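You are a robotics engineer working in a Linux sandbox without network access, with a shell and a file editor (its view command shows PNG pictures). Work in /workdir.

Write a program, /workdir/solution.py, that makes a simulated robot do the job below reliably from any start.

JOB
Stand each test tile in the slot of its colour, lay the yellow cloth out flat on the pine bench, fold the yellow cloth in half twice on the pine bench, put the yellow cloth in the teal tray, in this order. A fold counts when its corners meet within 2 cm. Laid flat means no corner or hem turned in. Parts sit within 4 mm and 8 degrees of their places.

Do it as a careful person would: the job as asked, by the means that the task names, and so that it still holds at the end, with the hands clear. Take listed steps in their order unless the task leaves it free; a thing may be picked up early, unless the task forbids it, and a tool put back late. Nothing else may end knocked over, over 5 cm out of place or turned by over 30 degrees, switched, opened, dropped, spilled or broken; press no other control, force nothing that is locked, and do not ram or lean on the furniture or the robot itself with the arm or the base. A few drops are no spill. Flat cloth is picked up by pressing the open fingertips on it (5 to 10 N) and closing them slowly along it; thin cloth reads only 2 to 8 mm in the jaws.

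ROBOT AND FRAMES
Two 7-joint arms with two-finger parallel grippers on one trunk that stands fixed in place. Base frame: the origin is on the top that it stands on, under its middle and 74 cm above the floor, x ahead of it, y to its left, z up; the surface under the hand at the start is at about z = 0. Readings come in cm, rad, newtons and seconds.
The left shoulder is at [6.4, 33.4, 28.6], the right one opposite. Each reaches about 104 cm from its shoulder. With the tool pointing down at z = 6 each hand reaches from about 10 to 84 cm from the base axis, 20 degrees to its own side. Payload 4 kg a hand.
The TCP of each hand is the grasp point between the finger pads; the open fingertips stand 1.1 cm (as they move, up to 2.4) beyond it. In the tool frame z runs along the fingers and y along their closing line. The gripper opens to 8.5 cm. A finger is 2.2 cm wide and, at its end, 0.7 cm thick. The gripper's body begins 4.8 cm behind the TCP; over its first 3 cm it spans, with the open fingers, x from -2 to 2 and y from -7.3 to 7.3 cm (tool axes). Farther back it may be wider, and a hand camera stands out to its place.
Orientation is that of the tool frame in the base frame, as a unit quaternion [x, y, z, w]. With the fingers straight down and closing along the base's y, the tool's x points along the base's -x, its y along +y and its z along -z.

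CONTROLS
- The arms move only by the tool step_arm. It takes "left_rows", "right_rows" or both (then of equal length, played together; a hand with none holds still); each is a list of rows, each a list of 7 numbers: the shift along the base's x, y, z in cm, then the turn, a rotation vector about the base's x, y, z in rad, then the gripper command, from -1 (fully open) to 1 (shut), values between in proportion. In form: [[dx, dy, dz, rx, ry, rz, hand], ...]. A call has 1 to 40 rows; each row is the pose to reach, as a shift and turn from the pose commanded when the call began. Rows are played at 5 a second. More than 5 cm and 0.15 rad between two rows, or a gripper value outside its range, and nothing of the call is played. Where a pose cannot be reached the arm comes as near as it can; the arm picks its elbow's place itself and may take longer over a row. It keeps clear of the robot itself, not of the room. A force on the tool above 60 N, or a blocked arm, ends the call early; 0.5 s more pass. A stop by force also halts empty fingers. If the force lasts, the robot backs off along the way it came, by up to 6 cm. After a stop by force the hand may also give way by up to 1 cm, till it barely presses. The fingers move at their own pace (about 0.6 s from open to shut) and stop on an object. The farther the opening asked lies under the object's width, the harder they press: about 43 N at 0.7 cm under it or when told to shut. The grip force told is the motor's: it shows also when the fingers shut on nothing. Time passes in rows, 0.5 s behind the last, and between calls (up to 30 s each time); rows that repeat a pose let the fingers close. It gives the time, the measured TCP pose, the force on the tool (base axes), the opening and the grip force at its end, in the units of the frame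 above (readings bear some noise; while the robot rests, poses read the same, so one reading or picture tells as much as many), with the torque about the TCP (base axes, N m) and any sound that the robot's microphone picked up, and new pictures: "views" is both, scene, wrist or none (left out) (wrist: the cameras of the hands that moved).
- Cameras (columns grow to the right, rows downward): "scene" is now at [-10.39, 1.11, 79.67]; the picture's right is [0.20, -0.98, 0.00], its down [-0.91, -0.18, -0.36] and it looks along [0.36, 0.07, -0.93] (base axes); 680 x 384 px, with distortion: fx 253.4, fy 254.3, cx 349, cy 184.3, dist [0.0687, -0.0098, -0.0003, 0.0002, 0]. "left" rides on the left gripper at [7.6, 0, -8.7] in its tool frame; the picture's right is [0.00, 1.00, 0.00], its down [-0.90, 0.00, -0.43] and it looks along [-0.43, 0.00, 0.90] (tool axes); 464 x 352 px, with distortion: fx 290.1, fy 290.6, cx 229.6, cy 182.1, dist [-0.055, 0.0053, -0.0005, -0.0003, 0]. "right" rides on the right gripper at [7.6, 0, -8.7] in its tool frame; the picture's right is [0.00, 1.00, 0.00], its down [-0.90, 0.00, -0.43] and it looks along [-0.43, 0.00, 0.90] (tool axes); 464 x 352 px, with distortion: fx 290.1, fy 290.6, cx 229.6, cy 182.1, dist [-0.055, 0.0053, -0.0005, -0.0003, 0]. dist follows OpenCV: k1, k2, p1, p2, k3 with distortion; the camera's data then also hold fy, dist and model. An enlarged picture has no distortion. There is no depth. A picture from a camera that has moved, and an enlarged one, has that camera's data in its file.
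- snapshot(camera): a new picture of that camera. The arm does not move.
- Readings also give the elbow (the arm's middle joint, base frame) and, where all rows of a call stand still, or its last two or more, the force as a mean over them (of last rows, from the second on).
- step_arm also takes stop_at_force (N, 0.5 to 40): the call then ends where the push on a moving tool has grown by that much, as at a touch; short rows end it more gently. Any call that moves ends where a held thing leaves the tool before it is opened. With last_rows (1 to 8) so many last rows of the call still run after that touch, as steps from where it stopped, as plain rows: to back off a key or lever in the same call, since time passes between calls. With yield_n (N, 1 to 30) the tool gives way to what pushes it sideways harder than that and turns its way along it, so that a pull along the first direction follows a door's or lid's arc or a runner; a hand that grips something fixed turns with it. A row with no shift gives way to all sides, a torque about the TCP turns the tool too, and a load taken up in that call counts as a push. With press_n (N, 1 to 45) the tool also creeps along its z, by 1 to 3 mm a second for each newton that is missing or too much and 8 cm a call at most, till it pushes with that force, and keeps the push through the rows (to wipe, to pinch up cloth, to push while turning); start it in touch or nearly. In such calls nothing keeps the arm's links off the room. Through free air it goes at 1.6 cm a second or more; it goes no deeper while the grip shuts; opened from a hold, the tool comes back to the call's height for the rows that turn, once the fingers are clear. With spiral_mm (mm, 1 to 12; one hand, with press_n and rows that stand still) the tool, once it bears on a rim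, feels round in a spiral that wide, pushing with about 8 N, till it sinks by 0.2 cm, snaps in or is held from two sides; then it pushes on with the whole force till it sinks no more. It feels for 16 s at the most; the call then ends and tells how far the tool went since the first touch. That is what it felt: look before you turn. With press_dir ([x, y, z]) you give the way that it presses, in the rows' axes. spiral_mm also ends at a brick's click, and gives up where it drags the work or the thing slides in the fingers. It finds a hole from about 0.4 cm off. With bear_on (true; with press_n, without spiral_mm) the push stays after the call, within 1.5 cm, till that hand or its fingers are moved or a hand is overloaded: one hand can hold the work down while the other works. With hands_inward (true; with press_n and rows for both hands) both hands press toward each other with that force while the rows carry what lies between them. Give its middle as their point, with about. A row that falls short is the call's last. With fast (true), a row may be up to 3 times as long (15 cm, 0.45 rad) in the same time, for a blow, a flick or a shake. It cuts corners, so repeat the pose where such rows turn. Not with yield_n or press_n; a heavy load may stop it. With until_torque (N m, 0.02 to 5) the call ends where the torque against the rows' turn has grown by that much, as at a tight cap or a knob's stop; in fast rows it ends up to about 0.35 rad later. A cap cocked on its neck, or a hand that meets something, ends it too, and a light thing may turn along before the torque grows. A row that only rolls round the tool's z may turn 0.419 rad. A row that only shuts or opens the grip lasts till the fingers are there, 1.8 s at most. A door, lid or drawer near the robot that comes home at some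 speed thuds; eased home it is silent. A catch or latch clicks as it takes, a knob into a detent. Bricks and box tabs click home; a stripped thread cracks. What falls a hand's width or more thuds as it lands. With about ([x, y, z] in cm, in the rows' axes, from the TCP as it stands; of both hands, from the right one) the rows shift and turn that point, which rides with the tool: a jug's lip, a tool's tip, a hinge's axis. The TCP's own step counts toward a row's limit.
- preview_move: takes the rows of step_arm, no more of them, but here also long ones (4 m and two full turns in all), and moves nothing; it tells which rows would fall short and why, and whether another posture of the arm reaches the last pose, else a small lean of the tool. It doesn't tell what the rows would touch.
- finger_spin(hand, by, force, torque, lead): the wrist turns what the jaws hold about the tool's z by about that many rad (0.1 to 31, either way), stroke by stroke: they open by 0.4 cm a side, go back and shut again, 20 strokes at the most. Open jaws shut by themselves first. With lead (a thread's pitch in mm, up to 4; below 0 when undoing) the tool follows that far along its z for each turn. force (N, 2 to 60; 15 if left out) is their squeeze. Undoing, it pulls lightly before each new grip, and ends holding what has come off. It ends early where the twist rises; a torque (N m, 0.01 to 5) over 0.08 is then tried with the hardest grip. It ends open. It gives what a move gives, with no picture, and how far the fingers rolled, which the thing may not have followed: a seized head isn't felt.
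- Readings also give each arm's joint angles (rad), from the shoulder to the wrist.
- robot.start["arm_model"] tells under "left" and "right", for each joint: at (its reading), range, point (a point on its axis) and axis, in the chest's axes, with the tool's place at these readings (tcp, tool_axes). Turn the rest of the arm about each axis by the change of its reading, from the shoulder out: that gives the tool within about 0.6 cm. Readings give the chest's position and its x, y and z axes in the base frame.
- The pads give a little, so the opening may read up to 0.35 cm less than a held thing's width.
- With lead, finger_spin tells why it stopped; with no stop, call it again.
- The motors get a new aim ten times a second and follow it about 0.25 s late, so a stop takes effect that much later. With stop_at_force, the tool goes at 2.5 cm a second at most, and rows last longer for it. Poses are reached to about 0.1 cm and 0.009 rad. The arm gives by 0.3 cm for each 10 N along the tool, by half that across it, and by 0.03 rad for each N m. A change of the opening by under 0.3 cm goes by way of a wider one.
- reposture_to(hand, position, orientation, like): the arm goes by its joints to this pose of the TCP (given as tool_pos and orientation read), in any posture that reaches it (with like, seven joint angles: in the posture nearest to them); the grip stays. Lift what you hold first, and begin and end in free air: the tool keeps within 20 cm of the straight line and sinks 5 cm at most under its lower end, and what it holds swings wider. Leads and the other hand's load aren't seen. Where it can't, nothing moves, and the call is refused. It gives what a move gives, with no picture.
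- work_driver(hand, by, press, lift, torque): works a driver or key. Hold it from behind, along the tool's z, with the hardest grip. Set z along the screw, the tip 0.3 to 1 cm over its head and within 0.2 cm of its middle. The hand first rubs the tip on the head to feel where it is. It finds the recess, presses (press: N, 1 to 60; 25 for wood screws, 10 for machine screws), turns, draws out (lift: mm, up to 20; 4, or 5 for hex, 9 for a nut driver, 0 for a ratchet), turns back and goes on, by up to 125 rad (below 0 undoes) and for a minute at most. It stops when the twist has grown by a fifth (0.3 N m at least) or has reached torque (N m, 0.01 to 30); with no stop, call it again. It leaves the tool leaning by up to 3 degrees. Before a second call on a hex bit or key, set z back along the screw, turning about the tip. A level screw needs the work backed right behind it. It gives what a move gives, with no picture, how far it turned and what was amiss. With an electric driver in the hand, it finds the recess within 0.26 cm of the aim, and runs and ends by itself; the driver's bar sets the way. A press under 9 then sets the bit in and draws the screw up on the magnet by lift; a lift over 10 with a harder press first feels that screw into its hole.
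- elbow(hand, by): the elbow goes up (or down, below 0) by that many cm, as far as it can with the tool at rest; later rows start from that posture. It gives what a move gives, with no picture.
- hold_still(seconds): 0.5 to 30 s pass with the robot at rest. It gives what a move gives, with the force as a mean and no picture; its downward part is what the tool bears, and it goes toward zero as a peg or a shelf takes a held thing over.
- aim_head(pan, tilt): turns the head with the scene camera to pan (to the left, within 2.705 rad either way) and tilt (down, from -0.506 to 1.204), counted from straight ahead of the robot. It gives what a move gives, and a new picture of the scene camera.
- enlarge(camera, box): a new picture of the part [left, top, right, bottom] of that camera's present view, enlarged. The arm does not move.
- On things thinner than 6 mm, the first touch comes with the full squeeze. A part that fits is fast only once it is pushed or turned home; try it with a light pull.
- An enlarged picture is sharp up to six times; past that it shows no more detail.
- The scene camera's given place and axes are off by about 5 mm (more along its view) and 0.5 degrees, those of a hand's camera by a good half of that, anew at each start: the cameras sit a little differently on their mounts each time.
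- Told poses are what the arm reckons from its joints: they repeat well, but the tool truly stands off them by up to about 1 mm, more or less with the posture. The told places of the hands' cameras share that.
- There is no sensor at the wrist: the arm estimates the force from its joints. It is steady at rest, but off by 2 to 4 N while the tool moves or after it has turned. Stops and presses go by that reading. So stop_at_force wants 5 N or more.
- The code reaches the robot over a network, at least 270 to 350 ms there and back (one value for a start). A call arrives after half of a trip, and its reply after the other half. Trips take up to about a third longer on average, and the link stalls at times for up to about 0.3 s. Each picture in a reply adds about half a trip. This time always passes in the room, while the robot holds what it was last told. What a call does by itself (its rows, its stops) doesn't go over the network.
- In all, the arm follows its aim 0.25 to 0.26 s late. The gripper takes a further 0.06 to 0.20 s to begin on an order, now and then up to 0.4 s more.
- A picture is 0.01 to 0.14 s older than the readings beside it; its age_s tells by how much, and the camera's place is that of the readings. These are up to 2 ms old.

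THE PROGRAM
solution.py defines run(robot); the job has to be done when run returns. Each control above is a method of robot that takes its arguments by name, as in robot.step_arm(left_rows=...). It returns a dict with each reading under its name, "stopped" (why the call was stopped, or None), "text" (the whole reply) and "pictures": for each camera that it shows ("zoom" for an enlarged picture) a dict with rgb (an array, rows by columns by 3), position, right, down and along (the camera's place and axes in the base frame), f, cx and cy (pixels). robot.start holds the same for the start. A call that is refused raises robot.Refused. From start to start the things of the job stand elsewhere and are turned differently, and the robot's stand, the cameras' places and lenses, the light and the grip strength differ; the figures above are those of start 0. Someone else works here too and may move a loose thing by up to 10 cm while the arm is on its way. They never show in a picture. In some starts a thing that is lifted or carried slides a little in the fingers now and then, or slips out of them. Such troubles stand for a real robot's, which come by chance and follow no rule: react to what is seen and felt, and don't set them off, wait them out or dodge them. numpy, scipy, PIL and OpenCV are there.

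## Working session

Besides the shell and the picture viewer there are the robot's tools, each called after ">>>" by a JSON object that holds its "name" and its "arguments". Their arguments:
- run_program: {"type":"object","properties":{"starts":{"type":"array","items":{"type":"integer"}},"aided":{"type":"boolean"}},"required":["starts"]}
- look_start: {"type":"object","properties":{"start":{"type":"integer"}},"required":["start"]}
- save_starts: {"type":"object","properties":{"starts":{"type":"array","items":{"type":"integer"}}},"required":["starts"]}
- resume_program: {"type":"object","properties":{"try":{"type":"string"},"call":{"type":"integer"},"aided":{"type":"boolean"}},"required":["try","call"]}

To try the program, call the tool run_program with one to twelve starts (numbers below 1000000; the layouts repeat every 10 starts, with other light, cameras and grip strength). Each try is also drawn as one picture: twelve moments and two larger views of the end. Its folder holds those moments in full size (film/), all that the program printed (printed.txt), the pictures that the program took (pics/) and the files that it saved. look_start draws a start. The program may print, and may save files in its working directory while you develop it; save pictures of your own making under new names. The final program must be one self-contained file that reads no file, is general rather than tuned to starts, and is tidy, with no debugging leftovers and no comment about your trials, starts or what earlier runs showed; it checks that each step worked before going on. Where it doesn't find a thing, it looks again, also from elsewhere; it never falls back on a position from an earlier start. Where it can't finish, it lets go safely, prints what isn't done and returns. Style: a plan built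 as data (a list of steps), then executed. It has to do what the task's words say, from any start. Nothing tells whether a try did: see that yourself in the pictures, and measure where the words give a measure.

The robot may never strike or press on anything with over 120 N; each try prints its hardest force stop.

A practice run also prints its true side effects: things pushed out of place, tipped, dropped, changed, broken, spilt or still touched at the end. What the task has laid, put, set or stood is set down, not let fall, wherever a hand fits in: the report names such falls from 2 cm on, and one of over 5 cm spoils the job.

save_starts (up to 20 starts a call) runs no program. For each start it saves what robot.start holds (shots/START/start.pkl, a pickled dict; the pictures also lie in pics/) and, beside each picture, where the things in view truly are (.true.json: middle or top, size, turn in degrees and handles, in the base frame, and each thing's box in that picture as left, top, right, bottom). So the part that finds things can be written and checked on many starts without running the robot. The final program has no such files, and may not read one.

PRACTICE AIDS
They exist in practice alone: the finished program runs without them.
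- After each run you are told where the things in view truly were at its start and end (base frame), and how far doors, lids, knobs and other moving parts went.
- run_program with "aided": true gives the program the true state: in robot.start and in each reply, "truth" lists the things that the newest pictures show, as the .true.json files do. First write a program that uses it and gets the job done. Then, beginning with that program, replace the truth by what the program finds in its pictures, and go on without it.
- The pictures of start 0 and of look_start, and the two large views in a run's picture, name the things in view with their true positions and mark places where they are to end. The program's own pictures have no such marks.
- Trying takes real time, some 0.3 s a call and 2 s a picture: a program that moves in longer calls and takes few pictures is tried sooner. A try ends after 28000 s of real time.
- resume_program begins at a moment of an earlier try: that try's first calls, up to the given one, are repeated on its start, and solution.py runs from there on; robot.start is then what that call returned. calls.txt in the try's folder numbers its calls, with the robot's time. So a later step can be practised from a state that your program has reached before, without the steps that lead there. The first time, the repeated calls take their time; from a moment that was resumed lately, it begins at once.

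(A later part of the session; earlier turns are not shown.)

```bash
cd /workdir; cat src/60_cloth.py src/65_fold.py src/70_plan.py; cat dev/x1.py; cat dev/build.sh
```

```text
# ---------------------------------------------------------------- spreading the cloth

PINCH_GAP, RELEASE_Z, HEAP_X = 4.0, 2.5, 25.0
LAY_X = {1: (18.0, 50.5), -1: (55.0, 23.0)}


def holds(rig, hands):
    return all(rig.gap(hand) > 0.1 for hand in hands)


def pinch(job, grips, force=8, steps=6, shifts=None):
    """Press the open fingertips on the cloth, close them along it and raise the ridge a little."""
    rig, shifts = job.rig, shifts or {hand: np.zeros(2) for hand in grips}
    low = {hand: altered(p, z=p[2] + 0.6 - tip_shortfall(p[6]) + length(p[4:6])) for hand, p in grips.items()}
    if not rig.move(low, step=2.5):
        return False
    shares = np.r_[np.ones(5), np.linspace(1, 0, steps + 1)]
    rig.press({hand: [altered(p, xy=p[:2] + shifts[hand] * (1 - share), gap=p[6] * share) for share in shares]
               for hand, p in low.items()}, force)
    rig.move({hand: [altered(rig.aim[hand], z=rig.aim[hand][2] + rise, gap=0) for rise in (0.05, 0.1, 0.15, 0.8, 2.2)]
              for hand in grips})
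    return holds(rig, grips)


def unpinch(job, grips):
    """Undo a pinch: press the fingertips on the cloth again and open them along it."""
    rig = job.rig
    if rig.move({hand: altered(rig.aim[hand], z=0.6 + length(rig.aim[hand][4:6])) for hand in grips}, step=1.5, despite_loss=True):
        rig.press({hand: [altered(rig.aim[hand], gap=(p[6] + 1.5) * share) for share in np.r_[np.zeros(4), np.linspace(0, 1, 8)]]
                   for hand, p in grips.items()}, 10)
    job.let_go(grips)


def take(job, patch, grips, slack, *pinching, least_gap=0.1):
    """Hover over the grips and, if the cloth still lies there, pinch it; tell whether the hands hold it."""
    if not job.hover(grips, patch, slack):
        return False
    if pinch(job, grips, *pinching) and job.rig.gap('right') > least_gap:
        return True
    unpinch(job, grips)
    return False


def ways_through(stations):
    return {hand: [eased(hand, station[hand]) for station in stations] for hand in stations[0]}


def carry(rig, stations, step=4.0, **options):
    """Move the holding hands through stations, each a pose for every one of them."""
    return rig.move(ways_through(stations), step=step, despite_loss=True, **options)


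def swing(start, end, heights):
    """Stations that turn and shift a pair of hands together from start to end."""
    (a, b), (c, d) = ([poses[hand][:2] for hand in HANDS] for poses in (start, end))
    stations = []
    for share, z in zip(np.linspace(0, 1, len(heights)), heights):
        half = toward(heading(a - b) + share * wrap(heading(c - d) - heading(a - b))) / 2
        half *= length(a - b) + share * (length(c - d) - length(a - b))
        middle = (a + b + share * (c + d - a - b)) / 2
        stations.append({hand: altered(start[hand] + share * (end[hand] - start[hand]), middle + side * half, z)
                         for side, hand in zip((1, -1), HANDS)})
    return stations


def set_down(rig, hands, way, outward):
    """Lower the held ridges to the bench and open the fingers outward, so that no corner turns under."""
    rig.move({hand: altered(rig.aim[hand], xy=rig.aim[hand][:2] + way, z=0.4 + length(rig.aim[hand][4:6]))
              for hand in hands}, step=1.0, despite_loss=True)
    ways = {}
    for hand in hands:
        now, closing = rig.aim[hand], across(toward(rig.aim[hand][3]))
        shift = 2.7 * closing * np.sign(closing @ outward[hand])
        ways[hand] = [altered(now, xy=now[:2] + shift * share, z=now[2] + up, gap=5.5 * share)
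                      for share, up in ((0.25, 0), (0.5, 0), (0.75, 0), (1, 0), (1, 0), (1, 0), (1, 4))]
    rig.move(ways)


def grip_options(hand, xy, closing, gap, lean=(0, 0)):
    """Poses that close along a direction, as (cost, pose); they lean across that direction only."""
    options, side = [], across(closing)
    for half_turns in range(-3, 4):
        p = pose(xy, 0, heading(side) + half_turns * PI, side * (side @ lean), gap)
        if abs(p[3] - easy_yaw(hand, xy)) < PI:
            p = eased(hand, p, side, 0.4)
            options.append((strain(hand, p) + 2 * length(p[4:6]), p))
    return options


def footing(cloth, spot, closing):
    """The place nearest to the spot at which both fingertips stand on the cloth, or None."""
    places = spot + np.mgrid[-6:6:0.2, -6:6:0.2].reshape(2, -1).T
    tips = [closing * side * PINCH_GAP / 2 + across(closing) * end * 0.8 for side in (1, -1) for end in (1, -1)]
    places = places[np.all([cloth.depth(places + tip) > 0.85 for tip in tips], 0)]
    return places[np.linalg.norm(places - spot, axis=1).argmin()] if len(places) else None


def grips_near(job, cloth, hand, spot, closings, lean=(0, 0)):
    """Grips of a hand near a spot of the cloth, as (cost, pose)."""
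    return [(cost + 0.5 * length(place - spot) + 0.3 * job.overhang(p) + 0.15 * abs(p[3] - job.rig.aim[hand][3]), p)
            for closing in closings if (place := footing(cloth, spot, closing)) is not None
            for cost, p in grip_options(hand, place, closing, PINCH_GAP, lean)]


def splay(span):
    """How far two hands lean apart to hold this near together."""
    return np.interp(span, [9, 14], [0.22, 0])


class Hold:
    """A grip of both hands on the cloth, and the way along x in which they lay it out."""

    def __init__(self, job, cloth, grips, taut):
        left, right = (grips[hand][:2] for hand in HANDS)
        self.grips, self.taut, self.line, self.span = grips, taut, unit(left - right), length(left - right)
        self.turn, self.y = wrap(PI / 2 - heading(self.line)), job.place[1]
        self.way = 1 if (cloth.middle - right) @ across(self.line) > -1.5 else -1
        self.hang = SIDE if taut and self.span > 21 else SIDE + 4.5

    def shifts(self):
        """How the hands move while they close, so that they do not pull against each other."""
        return {hand: -side * self.line * abs(across(toward(self.grips[hand][3])) @ self.line) * PINCH_GAP / 2
                for side, hand in zip((1, -1), HANDS)}

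    def laying(self, span):
        """The stations from the cloth hanging to its lying on the bench."""
        return [{hand: pose([np.interp(share, [0, 1], LAY_X[self.way]), self.y] + OUTWARD[hand] * span / 2, z,
                            grip[3] + self.turn, [self.way * lean, 0] + OUTWARD[hand] * splay(span))
                 for hand, grip in self.grips.items()}
                for share, z, lean in ((0, self.hang, 0.45), (0.45, self.hang / 2 + 1, 0.35),
                                       (0.9, RELEASE_Z + 0.5, 0.05), (1, RELEASE_Z, 0))]

    def lifting(self, held, span):
        return swing(held, self.laying(span)[0], (9, 18, self.hang - 4, self.hang))

    def feasible(self, rig):
        above = [{hand: altered(p, z=max(p[2], TRAVEL_Z)) for hand, p in poses.items()} for poses in (rig.aim, self.grips)]
        rest = ways_through(self.lifting(self.grips, self.span) + self.laying(self.span)[1:])
        return rig.reaches({hand: [above[0][hand], above[1][hand], altered(self.grips[hand], z=1), *rest[hand]] for hand in HANDS})


def holds_at(job, cloth, marks, taut):
    """The holds at two landmarks that suit the arms, easiest first."""
    found = []
    for left, right in (marks, marks[::-1]):
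        line, span = unit(left.at - right.at), length(left.at - right.at) - 4
        turn = wrap(PI / 2 - heading(line))
        if abs(turn) > 2:
            continue
        choices = []
        for side, hand, mark in zip((1, -1), HANDS, (left, right)):
            closings = [mark.forward, mark.backward] + ([line, across(line)] if mark.trueness < 0.6 else [])
            choices.append([])
            for cost, p in grips_near(job, cloth, hand, mark.at, closings, side * line * splay(span)):
                end = pose(job.place + OUTWARD[hand] * (span if taut else SIDE + 4) / 2, RELEASE_Z, p[3] + turn)
                cost += strain(hand, eased(hand, end)) + 0.3 * job.overhang(end) + 3 * abs(toward(p[3]) @ line) * mark.trueness
                choices[-1].append((cost, p))
        for (left_cost, left_grip), (right_cost, right_grip) in itertools.product(*choices):
            hold = Hold(job, cloth, {'left': left_grip, 'right': right_grip}, taut)
            cost = left_cost + right_cost + 0.5 * abs(turn)
            if cost < 14:
                found.append((cost + crowding(left_grip, right_grip) + crowding(*hold.laying(hold.span)[-1].values()), hold))
    return [hold for cost, hold in sorted(found, key=lambda hold: hold[0]) if cost < 14]


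def plan_hold(job, cloth, doubtful):
    """The most promising hold that the arms can reach, or None."""
    for merit, straight, *marks in pairs_of(cloth, doubtful)[:8]:
        for hold in holds_at(job, cloth, marks, straight > 0.6)[:2] if merit > 0.8 else []:
            if hold.feasible(job.rig):
                return hold
    return None


def lay_by_hold(rig, hold):
    """Lift the cloth, draw it taut between the hands and lay it down by dragging it along x."""
    held = {hand: rig.aim[hand] for hand in HANDS}
    span = length(held['left'][:2] - held['right'][:2])
    if carry(rig, hold.lifting(held, span)) and not hold.taut and holds(rig, HANDS):
        span = max(span, SIDE + 5)
        if not carry(rig, hold.laying(span)[:1], step=0.3, stop_at_force=6):
            span = abs(rig.aim['left'][1] - rig.aim['right'][1]) - 0.8
    carry(rig, hold.laying(span), step=2.6)
    way = np.array([hold.way, 0])
    set_down(rig, HANDS, way, {hand: way + OUTWARD[hand] for hand in HANDS})


def plan_point(job, cloth, spot, closings):
    """The easiest grip of the right hand near a spot, or else in the middle of the cloth."""
    options = (grips_near(job, cloth, 'right', spot, closings)
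               or grips_near(job, cloth, 'right', cloth.deepest(), [toward(angle) for angle in np.arange(4) * PI / 4]))
    if not options:
        raise Trouble('there is no place on the cloth for the fingertips')
    return {'right': min(options, key=lambda option: option[0] + 0.5 * abs(option[1][3] - PI))[1]}


def lay_by_point(job, y):
    """Let the cloth hang from the right hand and drag it out along y, so that a corner trails."""
    rig, held = job.rig, job.rig.aim['right']
    stations = [{'right': pose((HEAP_X, y + on), z, held[3], (0.4 * lean, -lean))}
                for on, z, lean in ((10, 32, 0.3), (23, 38, 0.45), (3, 19, 0.3), (-13, RELEASE_Z + 0.5, 0), (-16, RELEASE_Z, 0))]
    rig.move({'left': job.aside('left', y + 15)})
    carry(rig, [{'right': altered(held, z=18)}] + stations[:2])
    carry(rig, stations[2:], step=2.8)
    set_down(rig, ['right'], OUTWARD['right'], OUTWARD)
    job.last_seen['cloth'] = np.array([HEAP_X, y])


def clear_tray(job):
    """Where the cloth reaches to the tray, lift that part over the rim and lay the cloth aside."""
    for _ in range(5):
        cloth = job.find('cloth')
        tray = Patch(cloth.picture, 'teal', cloth.middle, TRAY_RIM_Z / 2)
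        if tray.area < 30 or (apart := cdist(cloth.outline, tray.outline).min(1)).min() > 2:
            return
        tip = cloth.outline[apart.argmin()]
        away = unit(cloth.middle - tip)
        grips = plan_point(job, cloth, tip + 4.2 * away, [across(away)])
        if take(job, cloth, grips, 2.0):
            carry(job.rig, [{'right': altered(grips['right'], xy=tip + away * on, z=z, gap=0)}
                            for on, z in ((2, 3.5), (-1, 6), (-1.5, 12), (4, 14))], step=1.8)
            lay_by_point(job, cloth.middle[1] + 2)
    raise Trouble('the cloth does not come clear of the tray')


def tug(job, cloth, way):
    """Press on the two corners that face this way along x and draw the cloth smooth by them."""
    rig, (middle, axis, sizes) = job.rig, cloth.rectangle()
    inner = cloth.origin + np.argwhere(cloth.depths > 1.5)[:, ::-1] * cloth.CELL
    spots = {hand: inner[(inner @ (way * axis + side * across(axis))).argmax()] for side, hand in zip((1, -1), HANDS)}
    reach = np.clip(way * (WORK_X - 3 - middle[0]) + 3, 3, 8)
    tips, ends = {}, {}
    for side, hand in zip((1, -1), HANDS):
        end = middle + way * axis * (sizes[0] / 2 - 1.5 + reach) + side * across(axis) * (SIDE / 2 - 1.1)
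        tips[hand] = eased(hand, pose(spots[hand], 0, PI))
        ends[hand] = eased(hand, altered(tips[hand], xy=end))
    if job.hover(tips, cloth, 1.0) and rig.move({hand: altered(p, z=0.6 + length(p[4:6])) for hand, p in tips.items()}, step=2.5):
        shares = np.r_[np.zeros(5), np.linspace(0, 1, int(reach / 0.7) + 3), 1]
        rig.press({hand: [altered(p + share * (ends[hand] - p), z=rig.aim[hand][2]) for share in shares]
                   for hand, p in tips.items()}, 7, press_dir=[0, 0, -1])
    rig.move({hand: altered(rig.aim[hand], z=HOVER_Z) for hand in HANDS})


def spread_cloth(job):
    """Lay the cloth out by the best hold that shows and tug it smooth, until it lies flat."""
    doubtful, areas, tugs, way = [], [], 2, 1
    for attempt in range(MAXTRY):
        cloth = job.find('cloth')
        if lies_flat(cloth, 0.01 * attempt):
            return
        opened = cloth.area / SIDE ** 2
        if tugs < 4 and opened > (0.74 if tugs < 2 else 0.88):
            tug(job, cloth, way)
            tugs, way = tugs + 1, -way
            continue
        areas.append(opened)
        stuck = len(areas) > 4 and max(areas[-4:]) < min(0.6, areas[-5] + 0.03)
        hold = None if stuck else plan_hold(job, cloth, doubtful)
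        if hold:
            grips = hold.grips
        else:
            corner = max(corners_of(cloth), key=lambda mark: mark.trueness - sum(length(mark.at - spot) < 6 for spot in doubtful))
            grips, areas = plan_point(job, cloth, corner.at, [corner.forward, corner.backward]), []
        if not take(job, cloth, grips, 1.5 if opened > 0.6 else 3.0, 8, 6, hold and hold.shifts()):
            doubtful += [grip[:2] for grip in grips.values()]
            continue
        if hold:
            lay_by_hold(job.rig, hold)
            job.last_seen['cloth'], tugs, way = job.place + [4 * hold.way - 3, 0], 0, hold.way
        else:
            lay_by_point(job, job.place[1])
        doubtful = [job.rig.aim[hand][:2] for hand in grips]
    raise Trouble('the cloth does not come to lie flat')


# ---------------------------------------------------------------- folding and stowing

FOLD1_WAY, AHEAD = toward(np.radians(50)), np.array([1.0, 0])
PACKET_X, RUNWAY, FOUR_PLY_GAP = 27.0, 18.0, 0.265
WHOLE, STRIP, PACKET = np.array([SIDE, SIDE]), np.array([SIDE / 2, SIDE]), np.array([SIDE / 2, SIDE / 2])


def release(rig, hands, way):
    """Open the fingers while they move on, so that the held ridge drops forward."""
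    now = {hand: rig.aim[hand] for hand in hands}
    rig.move({hand: [altered(p, xy=p[:2] + way * on, z=p[2] + up, gap=4.5)
                     for on, up in ((0.1, 0), (0.4, 0), (0.8, 0.1), (1.5, 0.5), (2.5, 5))] for hand, p in now.items()})


def lay_by_crease(rig, end, way, drop):
    """Lift a held crease until the cloth hangs by drop, then drag it down along way to the poses end.

    The hems meet the bench at a shallow slope, so that both of them trail."""
    def station(back, z):
        lean = AHEAD * np.interp(end['right'][0] - way[0] * back, [15, 33], [0.6, 0])
        return {hand: altered(p, xy=p[:2] - way * back, z=z, lean=p[4:6] + lean) for hand, p in end.items()}

    held = {hand: rig.aim[hand] for hand in HANDS}
    lifting = [{hand: altered(p, z=drop * 0.7) for hand, p in held.items()}, *swing(held, station(RUNWAY, 0), [drop + 3.5] * 4)]
    laying = [station(RUNWAY - on, z) for on, z in ((0, drop + 0.9), (3, drop + 0.1), (7, drop - 1.5), (9.5, drop - 3.5),
                                                    (RUNWAY - 1.5, 2), (RUNWAY, 1))]
    arrived = carry(rig, lifting, step=2.5) and carry(rig, laying, step=1.3) and holds(rig, HANDS)
    release(rig, HANDS, way)
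    return arrived


def turned(grips, turn, middle, z):
    """The shut grips, turned together about their middle and put with it at a new place."""
    centre, matrix = np.mean([p[:2] for p in grips.values()], 0), np.c_[toward(turn), across(toward(turn))]
    return {hand: altered(p, middle + matrix @ (p[:2] - centre), z, p[3] + turn, matrix @ p[4:6], 0)
            for hand, p in grips.items()}


def first_crease(job, cloth):
    """Grips at the middles of the side hems; the strip is laid aslant, where both arms reach across it."""
    shape, side = Quadrangle(cloth), across(cloth.rectangle()[1])
    ends = {'left': shape.halfway(side), 'right': shape.halfway(-side)}
    side = unit(ends['left'] - ends['right'])
    grips = {hand: eased(hand, pose(ends[hand] - sign * side * 1.9, 0, heading(side), gap=4.5), side, 0.3)
             for sign, hand in zip((1, -1), HANDS)}
    return grips, -across(side), FOLD1_WAY, job.place + [0, 4], 0.1


def second_crease(job, cloth):
    """Grips across the strip; the hand at its open side stands upright to gather both layers."""
    middle, axis, sizes = cloth.rectangle()
    side = axis if sizes[0] < sizes[1] else across(axis)
    side, half = side * np.sign(side @ FOLD1_WAY), sizes.min() / 2
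    grips = {'left': pose(middle + side * (half - 1.8), 0, heading(side) + PI, side * 0.35, 5.0),
             'right': pose(middle - side * (half - FOLD2_INSET), 0, heading(side), gap=5.0)}
    return grips, -across(side), AHEAD, np.array([max(PACKET_X, job.tray_home[0] - 20), job.tray_home[1] + 1]), FOUR_PLY_GAP


def has_shape(cloth, sizes):
    spare = np.sort(cloth.rectangle()[2]) - sizes
    return spare.max() < 1.3 and spare.min() > -2.2 and Quadrangle(cloth).bluntness < 2


def expect(cloth, sizes):
    if not has_shape(cloth, sizes):
        raise Askew('the cloth does not lie square')
    return cloth


def fold(job, crease, before, after):
    """Fold the cloth in half by lifting its middle line and laying it down again."""
    for attempt in range(5):
        cloth = expect(job.find('cloth'), before)
        grips, axis, way, place, least_gap = crease(job, cloth)
        if take(job, cloth, grips, 1.0 + 0.3 * attempt, FOLD_FORCE, FOLD_STEPS, least_gap=least_gap):
            ridge = grips['right'][6] / 2
            end = turned(grips, wrap(heading(way) - heading(axis)), place + way * (SIDE / 4 - ridge), 1.0)
            job.last_seen['cloth'] = place
            if not lay_by_crease(job.rig, end, way, SIDE / 2 - ridge):
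                raise Askew('the cloth slipped while it was folded')
            return expect(job.find('cloth'), after)
    raise Askew('the fingers do not get hold of the cloth')


def draw_into_tray(rig, goal, way, turn):
    """Raise the held edge, draw the cloth in over the near rim and set it down at the far one."""
    held = {hand: rig.aim[hand] for hand in HANDS}
    end = turned(held, turn, goal + way * 6.2, 1.6)
    stations = [{hand: altered(held[hand] + share * (end[hand] - held[hand]), z=z) for hand in HANDS}
                for share, z in ((0.03, 3.5), (0.12, 6), (0.5, 7), (0.8, 5), (1, 2.6), (1, 1.6))]
    arrived = carry(rig, stations, step=1.3) and holds(rig, HANDS)
    opened = {hand: altered(rig.aim[hand], gap=2.4) for hand in HANDS}
    rig.move({hand: [p, p, p, altered(p, xy=p[:2] + 0.5 * way, z=3), altered(p, xy=p[:2] + 2 * way, z=HOVER_Z)]
              for hand, p in opened.items()})
    return arrived


def stow(job):
    """Take the folded cloth by its last crease and draw it into the tray."""
    for attempt in range(4):
        goal, way, _ = job.find('tray').rectangle()
        cloth = expect(job.find('cloth'), PACKET)
        if ((goal - cloth.outline) @ way).min() < TRAY_HALF + FINGER_ROOM - 0.7:
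            raise Askew('there is no room for a finger between the cloth and the tray')
        middle, axis, sizes = cloth.rectangle()
        side, crease, half = across(axis), middle + axis * (sizes[0] / 2 - STOW_DEPTH), sizes[1] / 2
        grips = {'left': pose(crease + side * (half - 1.8), 0.3, heading(side) + PI, side * 0.3 + axis * 0.1, 4.5),
                 'right': pose(crease - side * (half - 2.0), 0.3, heading(side), axis * 0.1 - side * 0.05, 4.5)}
        if not job.hover(grips, cloth, 1.6 + 0.4 * attempt):
            continue
        if not pinch(job, grips, STOW_FORCE, 6, {hand: -2.25 * axis for hand in grips}):
            job.let_go(HANDS)
            continue
        job.last_seen['cloth'] = goal
        if not draw_into_tray(job.rig, goal, way, heading(way) - heading(axis)):
            raise Askew('the cloth slipped on its way to the tray')
        cloth = expect(job.find('cloth'), PACKET)
        goal, way, _ = Patch(cloth.picture, 'teal', goal, TRAY_RIM_Z).rectangle()
        if np.abs((cloth.outline - goal) @ np.c_[way, across(way)]).max() > TRAY_HALF:
            raise Askew('the cloth does not lie within the tray')
        return
    raise Askew('the fingers do not get hold of the folded cloth')


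# ---------------------------------------------------------------- the plan

MAKE_ROOM, SPREAD = 'free the cloth from the tray', 'lay the cloth out flat'
# Each step: what it does, its action and arguments, and the step to go back to if the cloth ends askew.
PLAN = [
    ('find the rest', find_rest, (), None),
    *((f'stand the {colour} tile in its slot', place_tile, (colour,), None) for colour in TILE_COLOURS),
    (MAKE_ROOM, clear_tray, (), None),
    ('slide the tray aside', make_room, (), None),
    (SPREAD, spread_cloth, (), None),
    ('fold the cloth in half', fold, (first_crease, WHOLE, STRIP), SPREAD),
    ('fold the cloth in half again', fold, (second_crease, STRIP, PACKET), SPREAD),
    ('slide the tray back', return_tray, (), None),
    ('put the cloth in the tray', stow, (), MAKE_ROOM),
]
MOST_SETBACKS = 5


def withdraw(job):
    """Open the hands and take them up and apart."""
    job.let_go(HANDS)
    job.rig.part()


def run(robot):
    job, names, index, setbacks = Job(robot), [step[0] for step in PLAN], 0, 0
    while index < len(PLAN):
        name, action, arguments, back_to = PLAN[index]
        try:
            action(job, *arguments)
            index += 1
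        except (Trouble, robot.Refused) as trouble:
            print(f'Could not {name}: {trouble}.')
            setbacks += 1
            if not isinstance(trouble, Askew) or setbacks > MOST_SETBACKS:
                break
            index = names.index(back_to)
    withdraw(job)
    print('Not done: ' + '; '.join(names[index:]) + '.' if index < len(PLAN) else 'The job is done.')
_ph = plan_hold
def plan_hold(job, cloth, doubtful):
    t0 = _time.process_time(); h = _ph(job, cloth, doubtful)
    log('   > hold', h and ('way', h.way, 'taut', bool(h.taut), 'span %.0f turn %.1f' % (h.span, h.turn), 'along', [round(abs(across(toward(p[3])) @ h.line), 1) for p in h.grips.values()]), '(%.1fs)' % (_time.process_time() - t0)); return h
def spread_text():
    if true_corners() is None: return ''
    c = true_corners(); d = cdist(c, c).max()
    return 'spread %.1f %s' % (d, np.c_[c[:, :2] - c[:, :2].mean(0), c[:, 2]].round(1).tolist())
def run(robot):
    global FOLD2_INSET, FOLD_FORCE, FOLD_STEPS, STOW_DEPTH, STOW_FORCE
    n = start_id(robot) % 12
    FOLD2_INSET, FOLD_FORCE, FOLD_STEPS = [(2.4, 9, 10), (2.4, 13, 10), (3.0, 9, 10)][n % 3]
    STOW_DEPTH, STOW_FORCE = [(0.9, 8), (1.6, 8)][n // 3 % 2]
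    log('variant', n, FOLD2_INSET, FOLD_FORCE, FOLD_STEPS, STOW_DEPTH, STOW_FORCE)
    job = Job(robot)
    try:
        find_rest(job)
        for colour in TILE_COLOURS if n in TILE_STARTS else (): place_tile(job, colour)
    except Exception as e:
        log(_tb.format_exc()); print('tiles:', repr(e)); job.let_go(['right'])
    try:
        clear_tray(job); make_room(job); log('place', job.place)
        try: spread_cloth(job)
        except Trouble:
            if job.find('cloth').area < 0.88 * SIDE ** 2: raise
        log('RES flat', job.k, job.rig.state['t'], cloth_text())
        globals()['has_shape'] = lambda *a: True
        fold(job, first_crease, WHOLE, STRIP); log('RES fold1', cloth_text())
        fold(job, second_crease, STRIP, PACKET); log('RES fold2', FOLD2_INSET, FOLD_FORCE, spread_text())
        return_tray(job)
        try: stow(job)
        finally: log('RES stow', STOW_DEPTH, STOW_FORCE, spread_text())
    except Exception as e:
        log(_tb.format_exc()); log('RES cloth:', repr(e))
MAXTRY, TILE_STARTS = 16, ()
#!/bin/bash
# dev/build.sh extra...   (no args: the final program)
cd /workdir
if [ $# = 0 ]; then cat src/*.py > solution.py; else cat src/*.py dev/ids_gen.py dev/draw.py dev/hooks.py "$@" > solution.py; fi
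python3 -m py_compile solution.py && python3 -m pyflakes solution.py 2>/dev/null | head
```

```bash
cd /workdir; cat dev/f2.py; cat dev/hooks.py; for s in 2 3 6 7 8 9 11; do echo == $s; grep RES runs/032_start$s/log.txt | cut -c1-220; done
```

```text
import re,sys,numpy as np
for f in sys.argv[1:]:
    L=open(f+'/log.txt').read().split('\n')
    a=[i for i,l in enumerate(L) if l.startswith('RES fold1')]; b=[i for i,l in enumerate(L) if l.startswith('RES fold2')]
    for i,j in zip(a,b):
        print('##',f[5:],L[j][4:40]); c0=None
        for l in L[i:j]:
            m=re.search(r'(\[\[.*\]\])',l); hs=re.findall(r'([lr])\[(.*?)\] g(\S+) F(\S+)',l)
            if not(m and l.startswith('#')): continue
            c=np.array(eval(m.group(1))); w=l.split()[2].split('/')[-1]
            if w=='look': continue
            P=np.array([eval(h[1]) for h in hs]); side=P[0,:2]-P[1,:2]; side/=np.linalg.norm(side); ax=np.array([side[1],-side[0]])
            loc=np.c_[(c[:,:2]-P[1,:2])@ax,(c[:,:2]-P[1,:2])@side,c[:,2]].round(1)
            print('  ',w[:5],'/'.join(h[2] for h in hs),'z%.1f'%P[1,2],'F'+'/'.join(h[3] for h in hs),str(loc.tolist()).replace(' ',''),'STOP' if 'STOP' in l else '')
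# ---- dev hooks
import json as _json, traceback as _tb, time as _time
_LOG = open('log.txt', 'w')
def log(*a):
    print(*a, file=_LOG, flush=True)
_TRUTH = {}
def true_corners():
    t = _TRUTH.get('yellow cloth'); return np.array(t['own_corners']) if t else None
def cloth_text():
    t = _TRUTH.get('yellow cloth')
    if not t: return ''
    c = np.array(t['own_corners']); d = lambda i, j: np.linalg.norm(c[i] - c[j])
    return 'open %.2f sides %s diag %.1f %.1f z %s' % (t['lies_open'], [round(float(d(i, (i + 1) % 4)), 1) for i in range(4)], d(0, 2), d(1, 3), c[:, 2].tolist())
_call = Rig.call
def _logged(self, control, **k):
    try: r = _call(self, control, **k)
    except self.robot.Refused as e: log('REFUSED', control, str(e)[:200]); raise
    self.n = getattr(self, 'n', 0) + 1
    if control == 'preview_move':
        log('   > preview', self.n, r['text'][:330].replace('\n', ' | ')); return r
    for t in r.get('truth') or []:
        old = _TRUTH.get(t['name']); _TRUTH[t['name']] = t
        if old and 'centre' in t and t['name'] != 'yellow cloth' and (length(np.subtract(t['centre'], old['centre'])) > 0.15 or t.get('tilt') != old.get('tilt')):
            log('      moved', t['name'], old['centre'], '->', t['centre'], t.get('yaw'), t.get('tilt'))
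    who = [f.name for f in _tb.extract_stack() if f.name not in ('_logged', 'press', 'play', 'move', 'travel', 'wrapper', '<module>', '<lambda>')][-2:]
    c = true_corners()
    log('#%d %.1f' % (self.n, self.state['t']), '/'.join(who), *['%s%s g%.2f F%.0f' % (h[0], (self.measured(h)[:6].round(2)).tolist(), self.gap(h), self.state[h + '_wrist_force'][2]) for h in HANDS if h + '_rows' in k],
        c.tolist() if c is not None and who[-1] in ('pinch', 'unpinch', 'carry', 'release', 'stow', 'look', 'tug', 'draw_into_tray') else '', 'STOP ' + r['stopped'][:200] if r.get('stopped') else '')
    for h in HANDS:
        q, e = self.state[h + '_joint angles'], np.array(self.state[h + '_elbow'])
        off = length(e - arm_points(h, self.aim[h])[0][9])
        if control == 'reposture_to' and h == k['hand']: log('      REPO', np.round(q, 1).tolist(), e.round().tolist(), np.round(k['like'], 1).tolist(), self.measured(h).round(1).tolist())
        if h + '_rows' in k and (abs(q[0]) > 2.3 or abs(q[2]) > 2.3 or abs(q[4]) > 2.3 or e[0] < 0 or r.get('stopped')): log('      POST', h, np.round(q, 1).tolist(), e.round().tolist())
    if 'short' in (r.get('text') or '') or 'spiral_mm' in k: log('      TEXT', [l for l in r['text'].split('\n') if 'short' in l], [np.round(self.state[h + '_elbow']).tolist() for h in HANDS])
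    return r
Rig.call = _logged
_find = Job.find
def _found(self, thing, yaws=None):
    p = _find(self, thing, yaws); r = p.rectangle()
    if thing == 'cloth':
        self.k = getattr(self, 'k', 0) + 1
        cv2.imwrite('c%02d.png' % self.k, draw_patch(p.picture, p, true=true_corners(), half=22))
        log('== cloth', self.k, 't', self.rig.state['t'], r[0].round(1), r[2].round(1), 'misfit', np.round([Quadrangle(p).bluntness, Quadrangle(p).waviness], 2), cloth_text())
    else: log('== tray', r[0].round(2), round(np.degrees(heading(r[1])), 1), r[2].round(1), _TRUTH.get('teal tray', {}).get('centre'), _TRUTH.get('teal tray', {}).get('yaw'))
    return p
Job.find = _found
def _spy(name, show):
    f = globals()[name]
    def wrapper(*a, **k):
        t0 = _time.process_time(); r = f(*a, **k); log('   >', name, show(r, *a), '(%.1fs)' % (_time.process_time() - t0)); return r
    globals()[name] = wrapper
_spy('tile_in', lambda t, p, c, *a: (c, t and (t.middle.round(2).tolist(), round(float(np.degrees(t.angle % PI)), 1), t.top), [_TRUTH.get(c + ' test tile', {}).get(k) for k in ('centre', 'yaw', 'tilt')]))
_spy('rest_in', lambda r, *a: (r and (r[0].middle.round(2).tolist(), round(float(np.degrees(r[0].angle)), 1), len(r[1])), [_TRUTH.get('curing rest', {}).get(k) for k in ('centre', 'yaw')]))
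_spy('camera_error', lambda r, *a: r if r is None else r.round(4).tolist())
_spy('rest_unmoved', lambda r, *a: r)
_un = Patch.unmoved
def _unm(self, p, slack):
    r = _un(self, p, slack)
    if not r: log('   > MOVED?', self.colour)
    return r
Patch.unmoved = _unm
== 2
RES flat 7 168.6 open 0.97 sides [27.6, 27.3, 26.2, 26.4] diag 37.6 38.4 z [0.1, 0.1, 0.2, 0.3]
RES fold1 open 0.51 sides [27.4, 0.8, 26.4, 0.6] diag 26.7 27.1 z [0.1, 0.1, 0.2, 0.4]
RES fold2 3.0 9 spread 2.3 [[-0.8, 0.1, 0.1], [-0.4, 0.4, 0.1], [1.4, -0.4, 0.1], [-0.2, -0.2, 0.5]]
RES stow 0.9 8 spread 1.1 [[-0.4, -0.2, 0.5], [-0.3, 0.3, 0.5], [0.7, 0.1, 0.5], [-0.1, -0.4, 0.9]]
== 3
RES flat 14 375.9 open 1.00 sides [26.9, 27.3, 27.2, 27.2] diag 38.3 38.6 z [0.1, 0.5, 0.2, 0.1]
RES fold1 open 0.51 sides [27.6, 0.8, 27.3, 0.4] diag 27.3 27.6 z [0.1, 0.1, 0.5, 0.1]
RES fold2 2.4 9 spread 2.7 [[-1.6, -0.2, 0.1], [0.9, 0.7, 0.1], [0.2, 0.7, 0.1], [0.5, -1.4, 0.1]]
RES stow 1.6 8 spread 2.1 [[-1.1, -0.2, 0.5], [0.9, 0.4, 0.5], [-0.5, 0.8, 0.5], [0.8, -0.9, 0.5]]
== 6
RES flat 9 230.2 open 0.98 sides [27.2, 27.4, 27.2, 27.0] diag 39.1 37.8 z [0.1, 0.3, 0.1, 0.4]
RES fold1 open 0.51 sides [27.0, 1.1, 27.6, 0.9] diag 27.9 26.6 z [0.1, 0.5, 0.1, 0.1]
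RES fold2 2.4 9 spread 1.3 [[-0.2, -0.3, 0.4], [0.9, 0.0, 0.1], [-0.2, 0.1, 0.1], [-0.4, 0.2, 0.4]]
RES stow 0.9 8 spread 2.5 [[1.4, -1.0, 0.5], [-0.1, 0.4, 0.5], [-0.7, 0.2, 0.6], [-0.6, 0.3, 1.2]]
== 7
RES flat 18 553.4 open 0.98 sides [27.2, 27.5, 26.7, 26.8] diag 38.6 37.9 z [0.1, 0.1, 0.1, 0.4]
RES fold1 open 0.51 sides [27.1, 0.9, 27.3, 0.6] diag 27.6 26.8 z [0.7, 0.1, 0.1, 0.7]
RES fold2 2.4 13 spread 1.9 [[-0.6, -0.1, 0.8], [-0.6, 0.8, 0.1], [0.9, -0.4, 0.1], [0.3, -0.5, 0.7]]
RES stow 0.9 8 spread 2.0 [[-0.6, 0.2, 1.4], [-0.9, 0.6, 0.5], [0.9, -0.5, 0.5], [0.5, -0.3, 1.1]]
== 8
RES flat 14 384.1 open 1.00 sides [27.0, 27.1, 27.5, 27.4] diag 39.1 38.0 z [0.1, 1.2, 0.1, 0.2]
RES fold1 open 0.52 sides [0.7, 27.7, 0.7, 27.6] diag 27.9 27.4 z [0.4, 0.1, 0.1, 0.2]
RES fold2 3.0 9 spread 2.1 [[1.1, -0.6, 0.1], [-0.3, 0.6, 0.3], [-0.8, 0.1, 0.4], [0.1, -0.1, 0.5]]
RES stow 0.9 8 spread 2.9 [[0.8, -1.5, 0.5], [-0.2, -0.1, 1.3], [-0.8, 0.9, 0.9], [0.2, 0.6, 1.0]]
RES cloth: Askew('the cloth does not lie within the tray')
== 9
RES flat 8 223.4 open 0.97 sides [27.2, 27.4, 25.6, 26.3] diag 38.0 37.3 z [0.1, 0.1, 0.5, 0.9]
RES fold1 open 0.51 sides [0.8, 27.4, 1.2, 27.0] diag 27.3 27.1 z [0.2, 0.2, 0.9, 0.1]
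RES fold2 2.4 9 spread 2.4 [[0.7, 1.0, 0.2], [0.4, -0.6, 0.1], [-0.6, -0.9, 0.8], [-0.5, 0.4, 0.1]]
RES stow 1.6 8 spread 3.5 [[-0.0, 1.5, 0.6], [-0.2, -0.5, 0.5], [0.6, -1.9, 1.0], [-0.3, 0.8, 0.5]]
RES cloth: Askew('the cloth does not lie within the tray')
== 11
RES flat 7 204.3 open 0.98 sides [27.1, 27.6, 26.4, 27.0] diag 38.0 38.4 z [0.4, 0.2, 0.1, 0.1]
RES fold1 open 0.50 sides [27.2, 0.5, 26.8, 0.8] diag 27.0 27.0 z [0.1, 0.1, 0.2, 0.2]
RES fold2 3.0 9 spread 2.1 [[-0.1, 0.9, 0.1], [-0.7, 0.5, 0.2], [0.0, -1.2, 0.4], [0.7, -0.2, 0.1]]
RES stow 1.6 8 spread 2.5 [[-0.3, 0.9, 0.5], [-0.2, 0.2, 0.6], [0.5, -1.5, 0.6], [0.0, 0.4, 0.5]]
RES cloth: Askew('the cloth does not lie within the tray')
```

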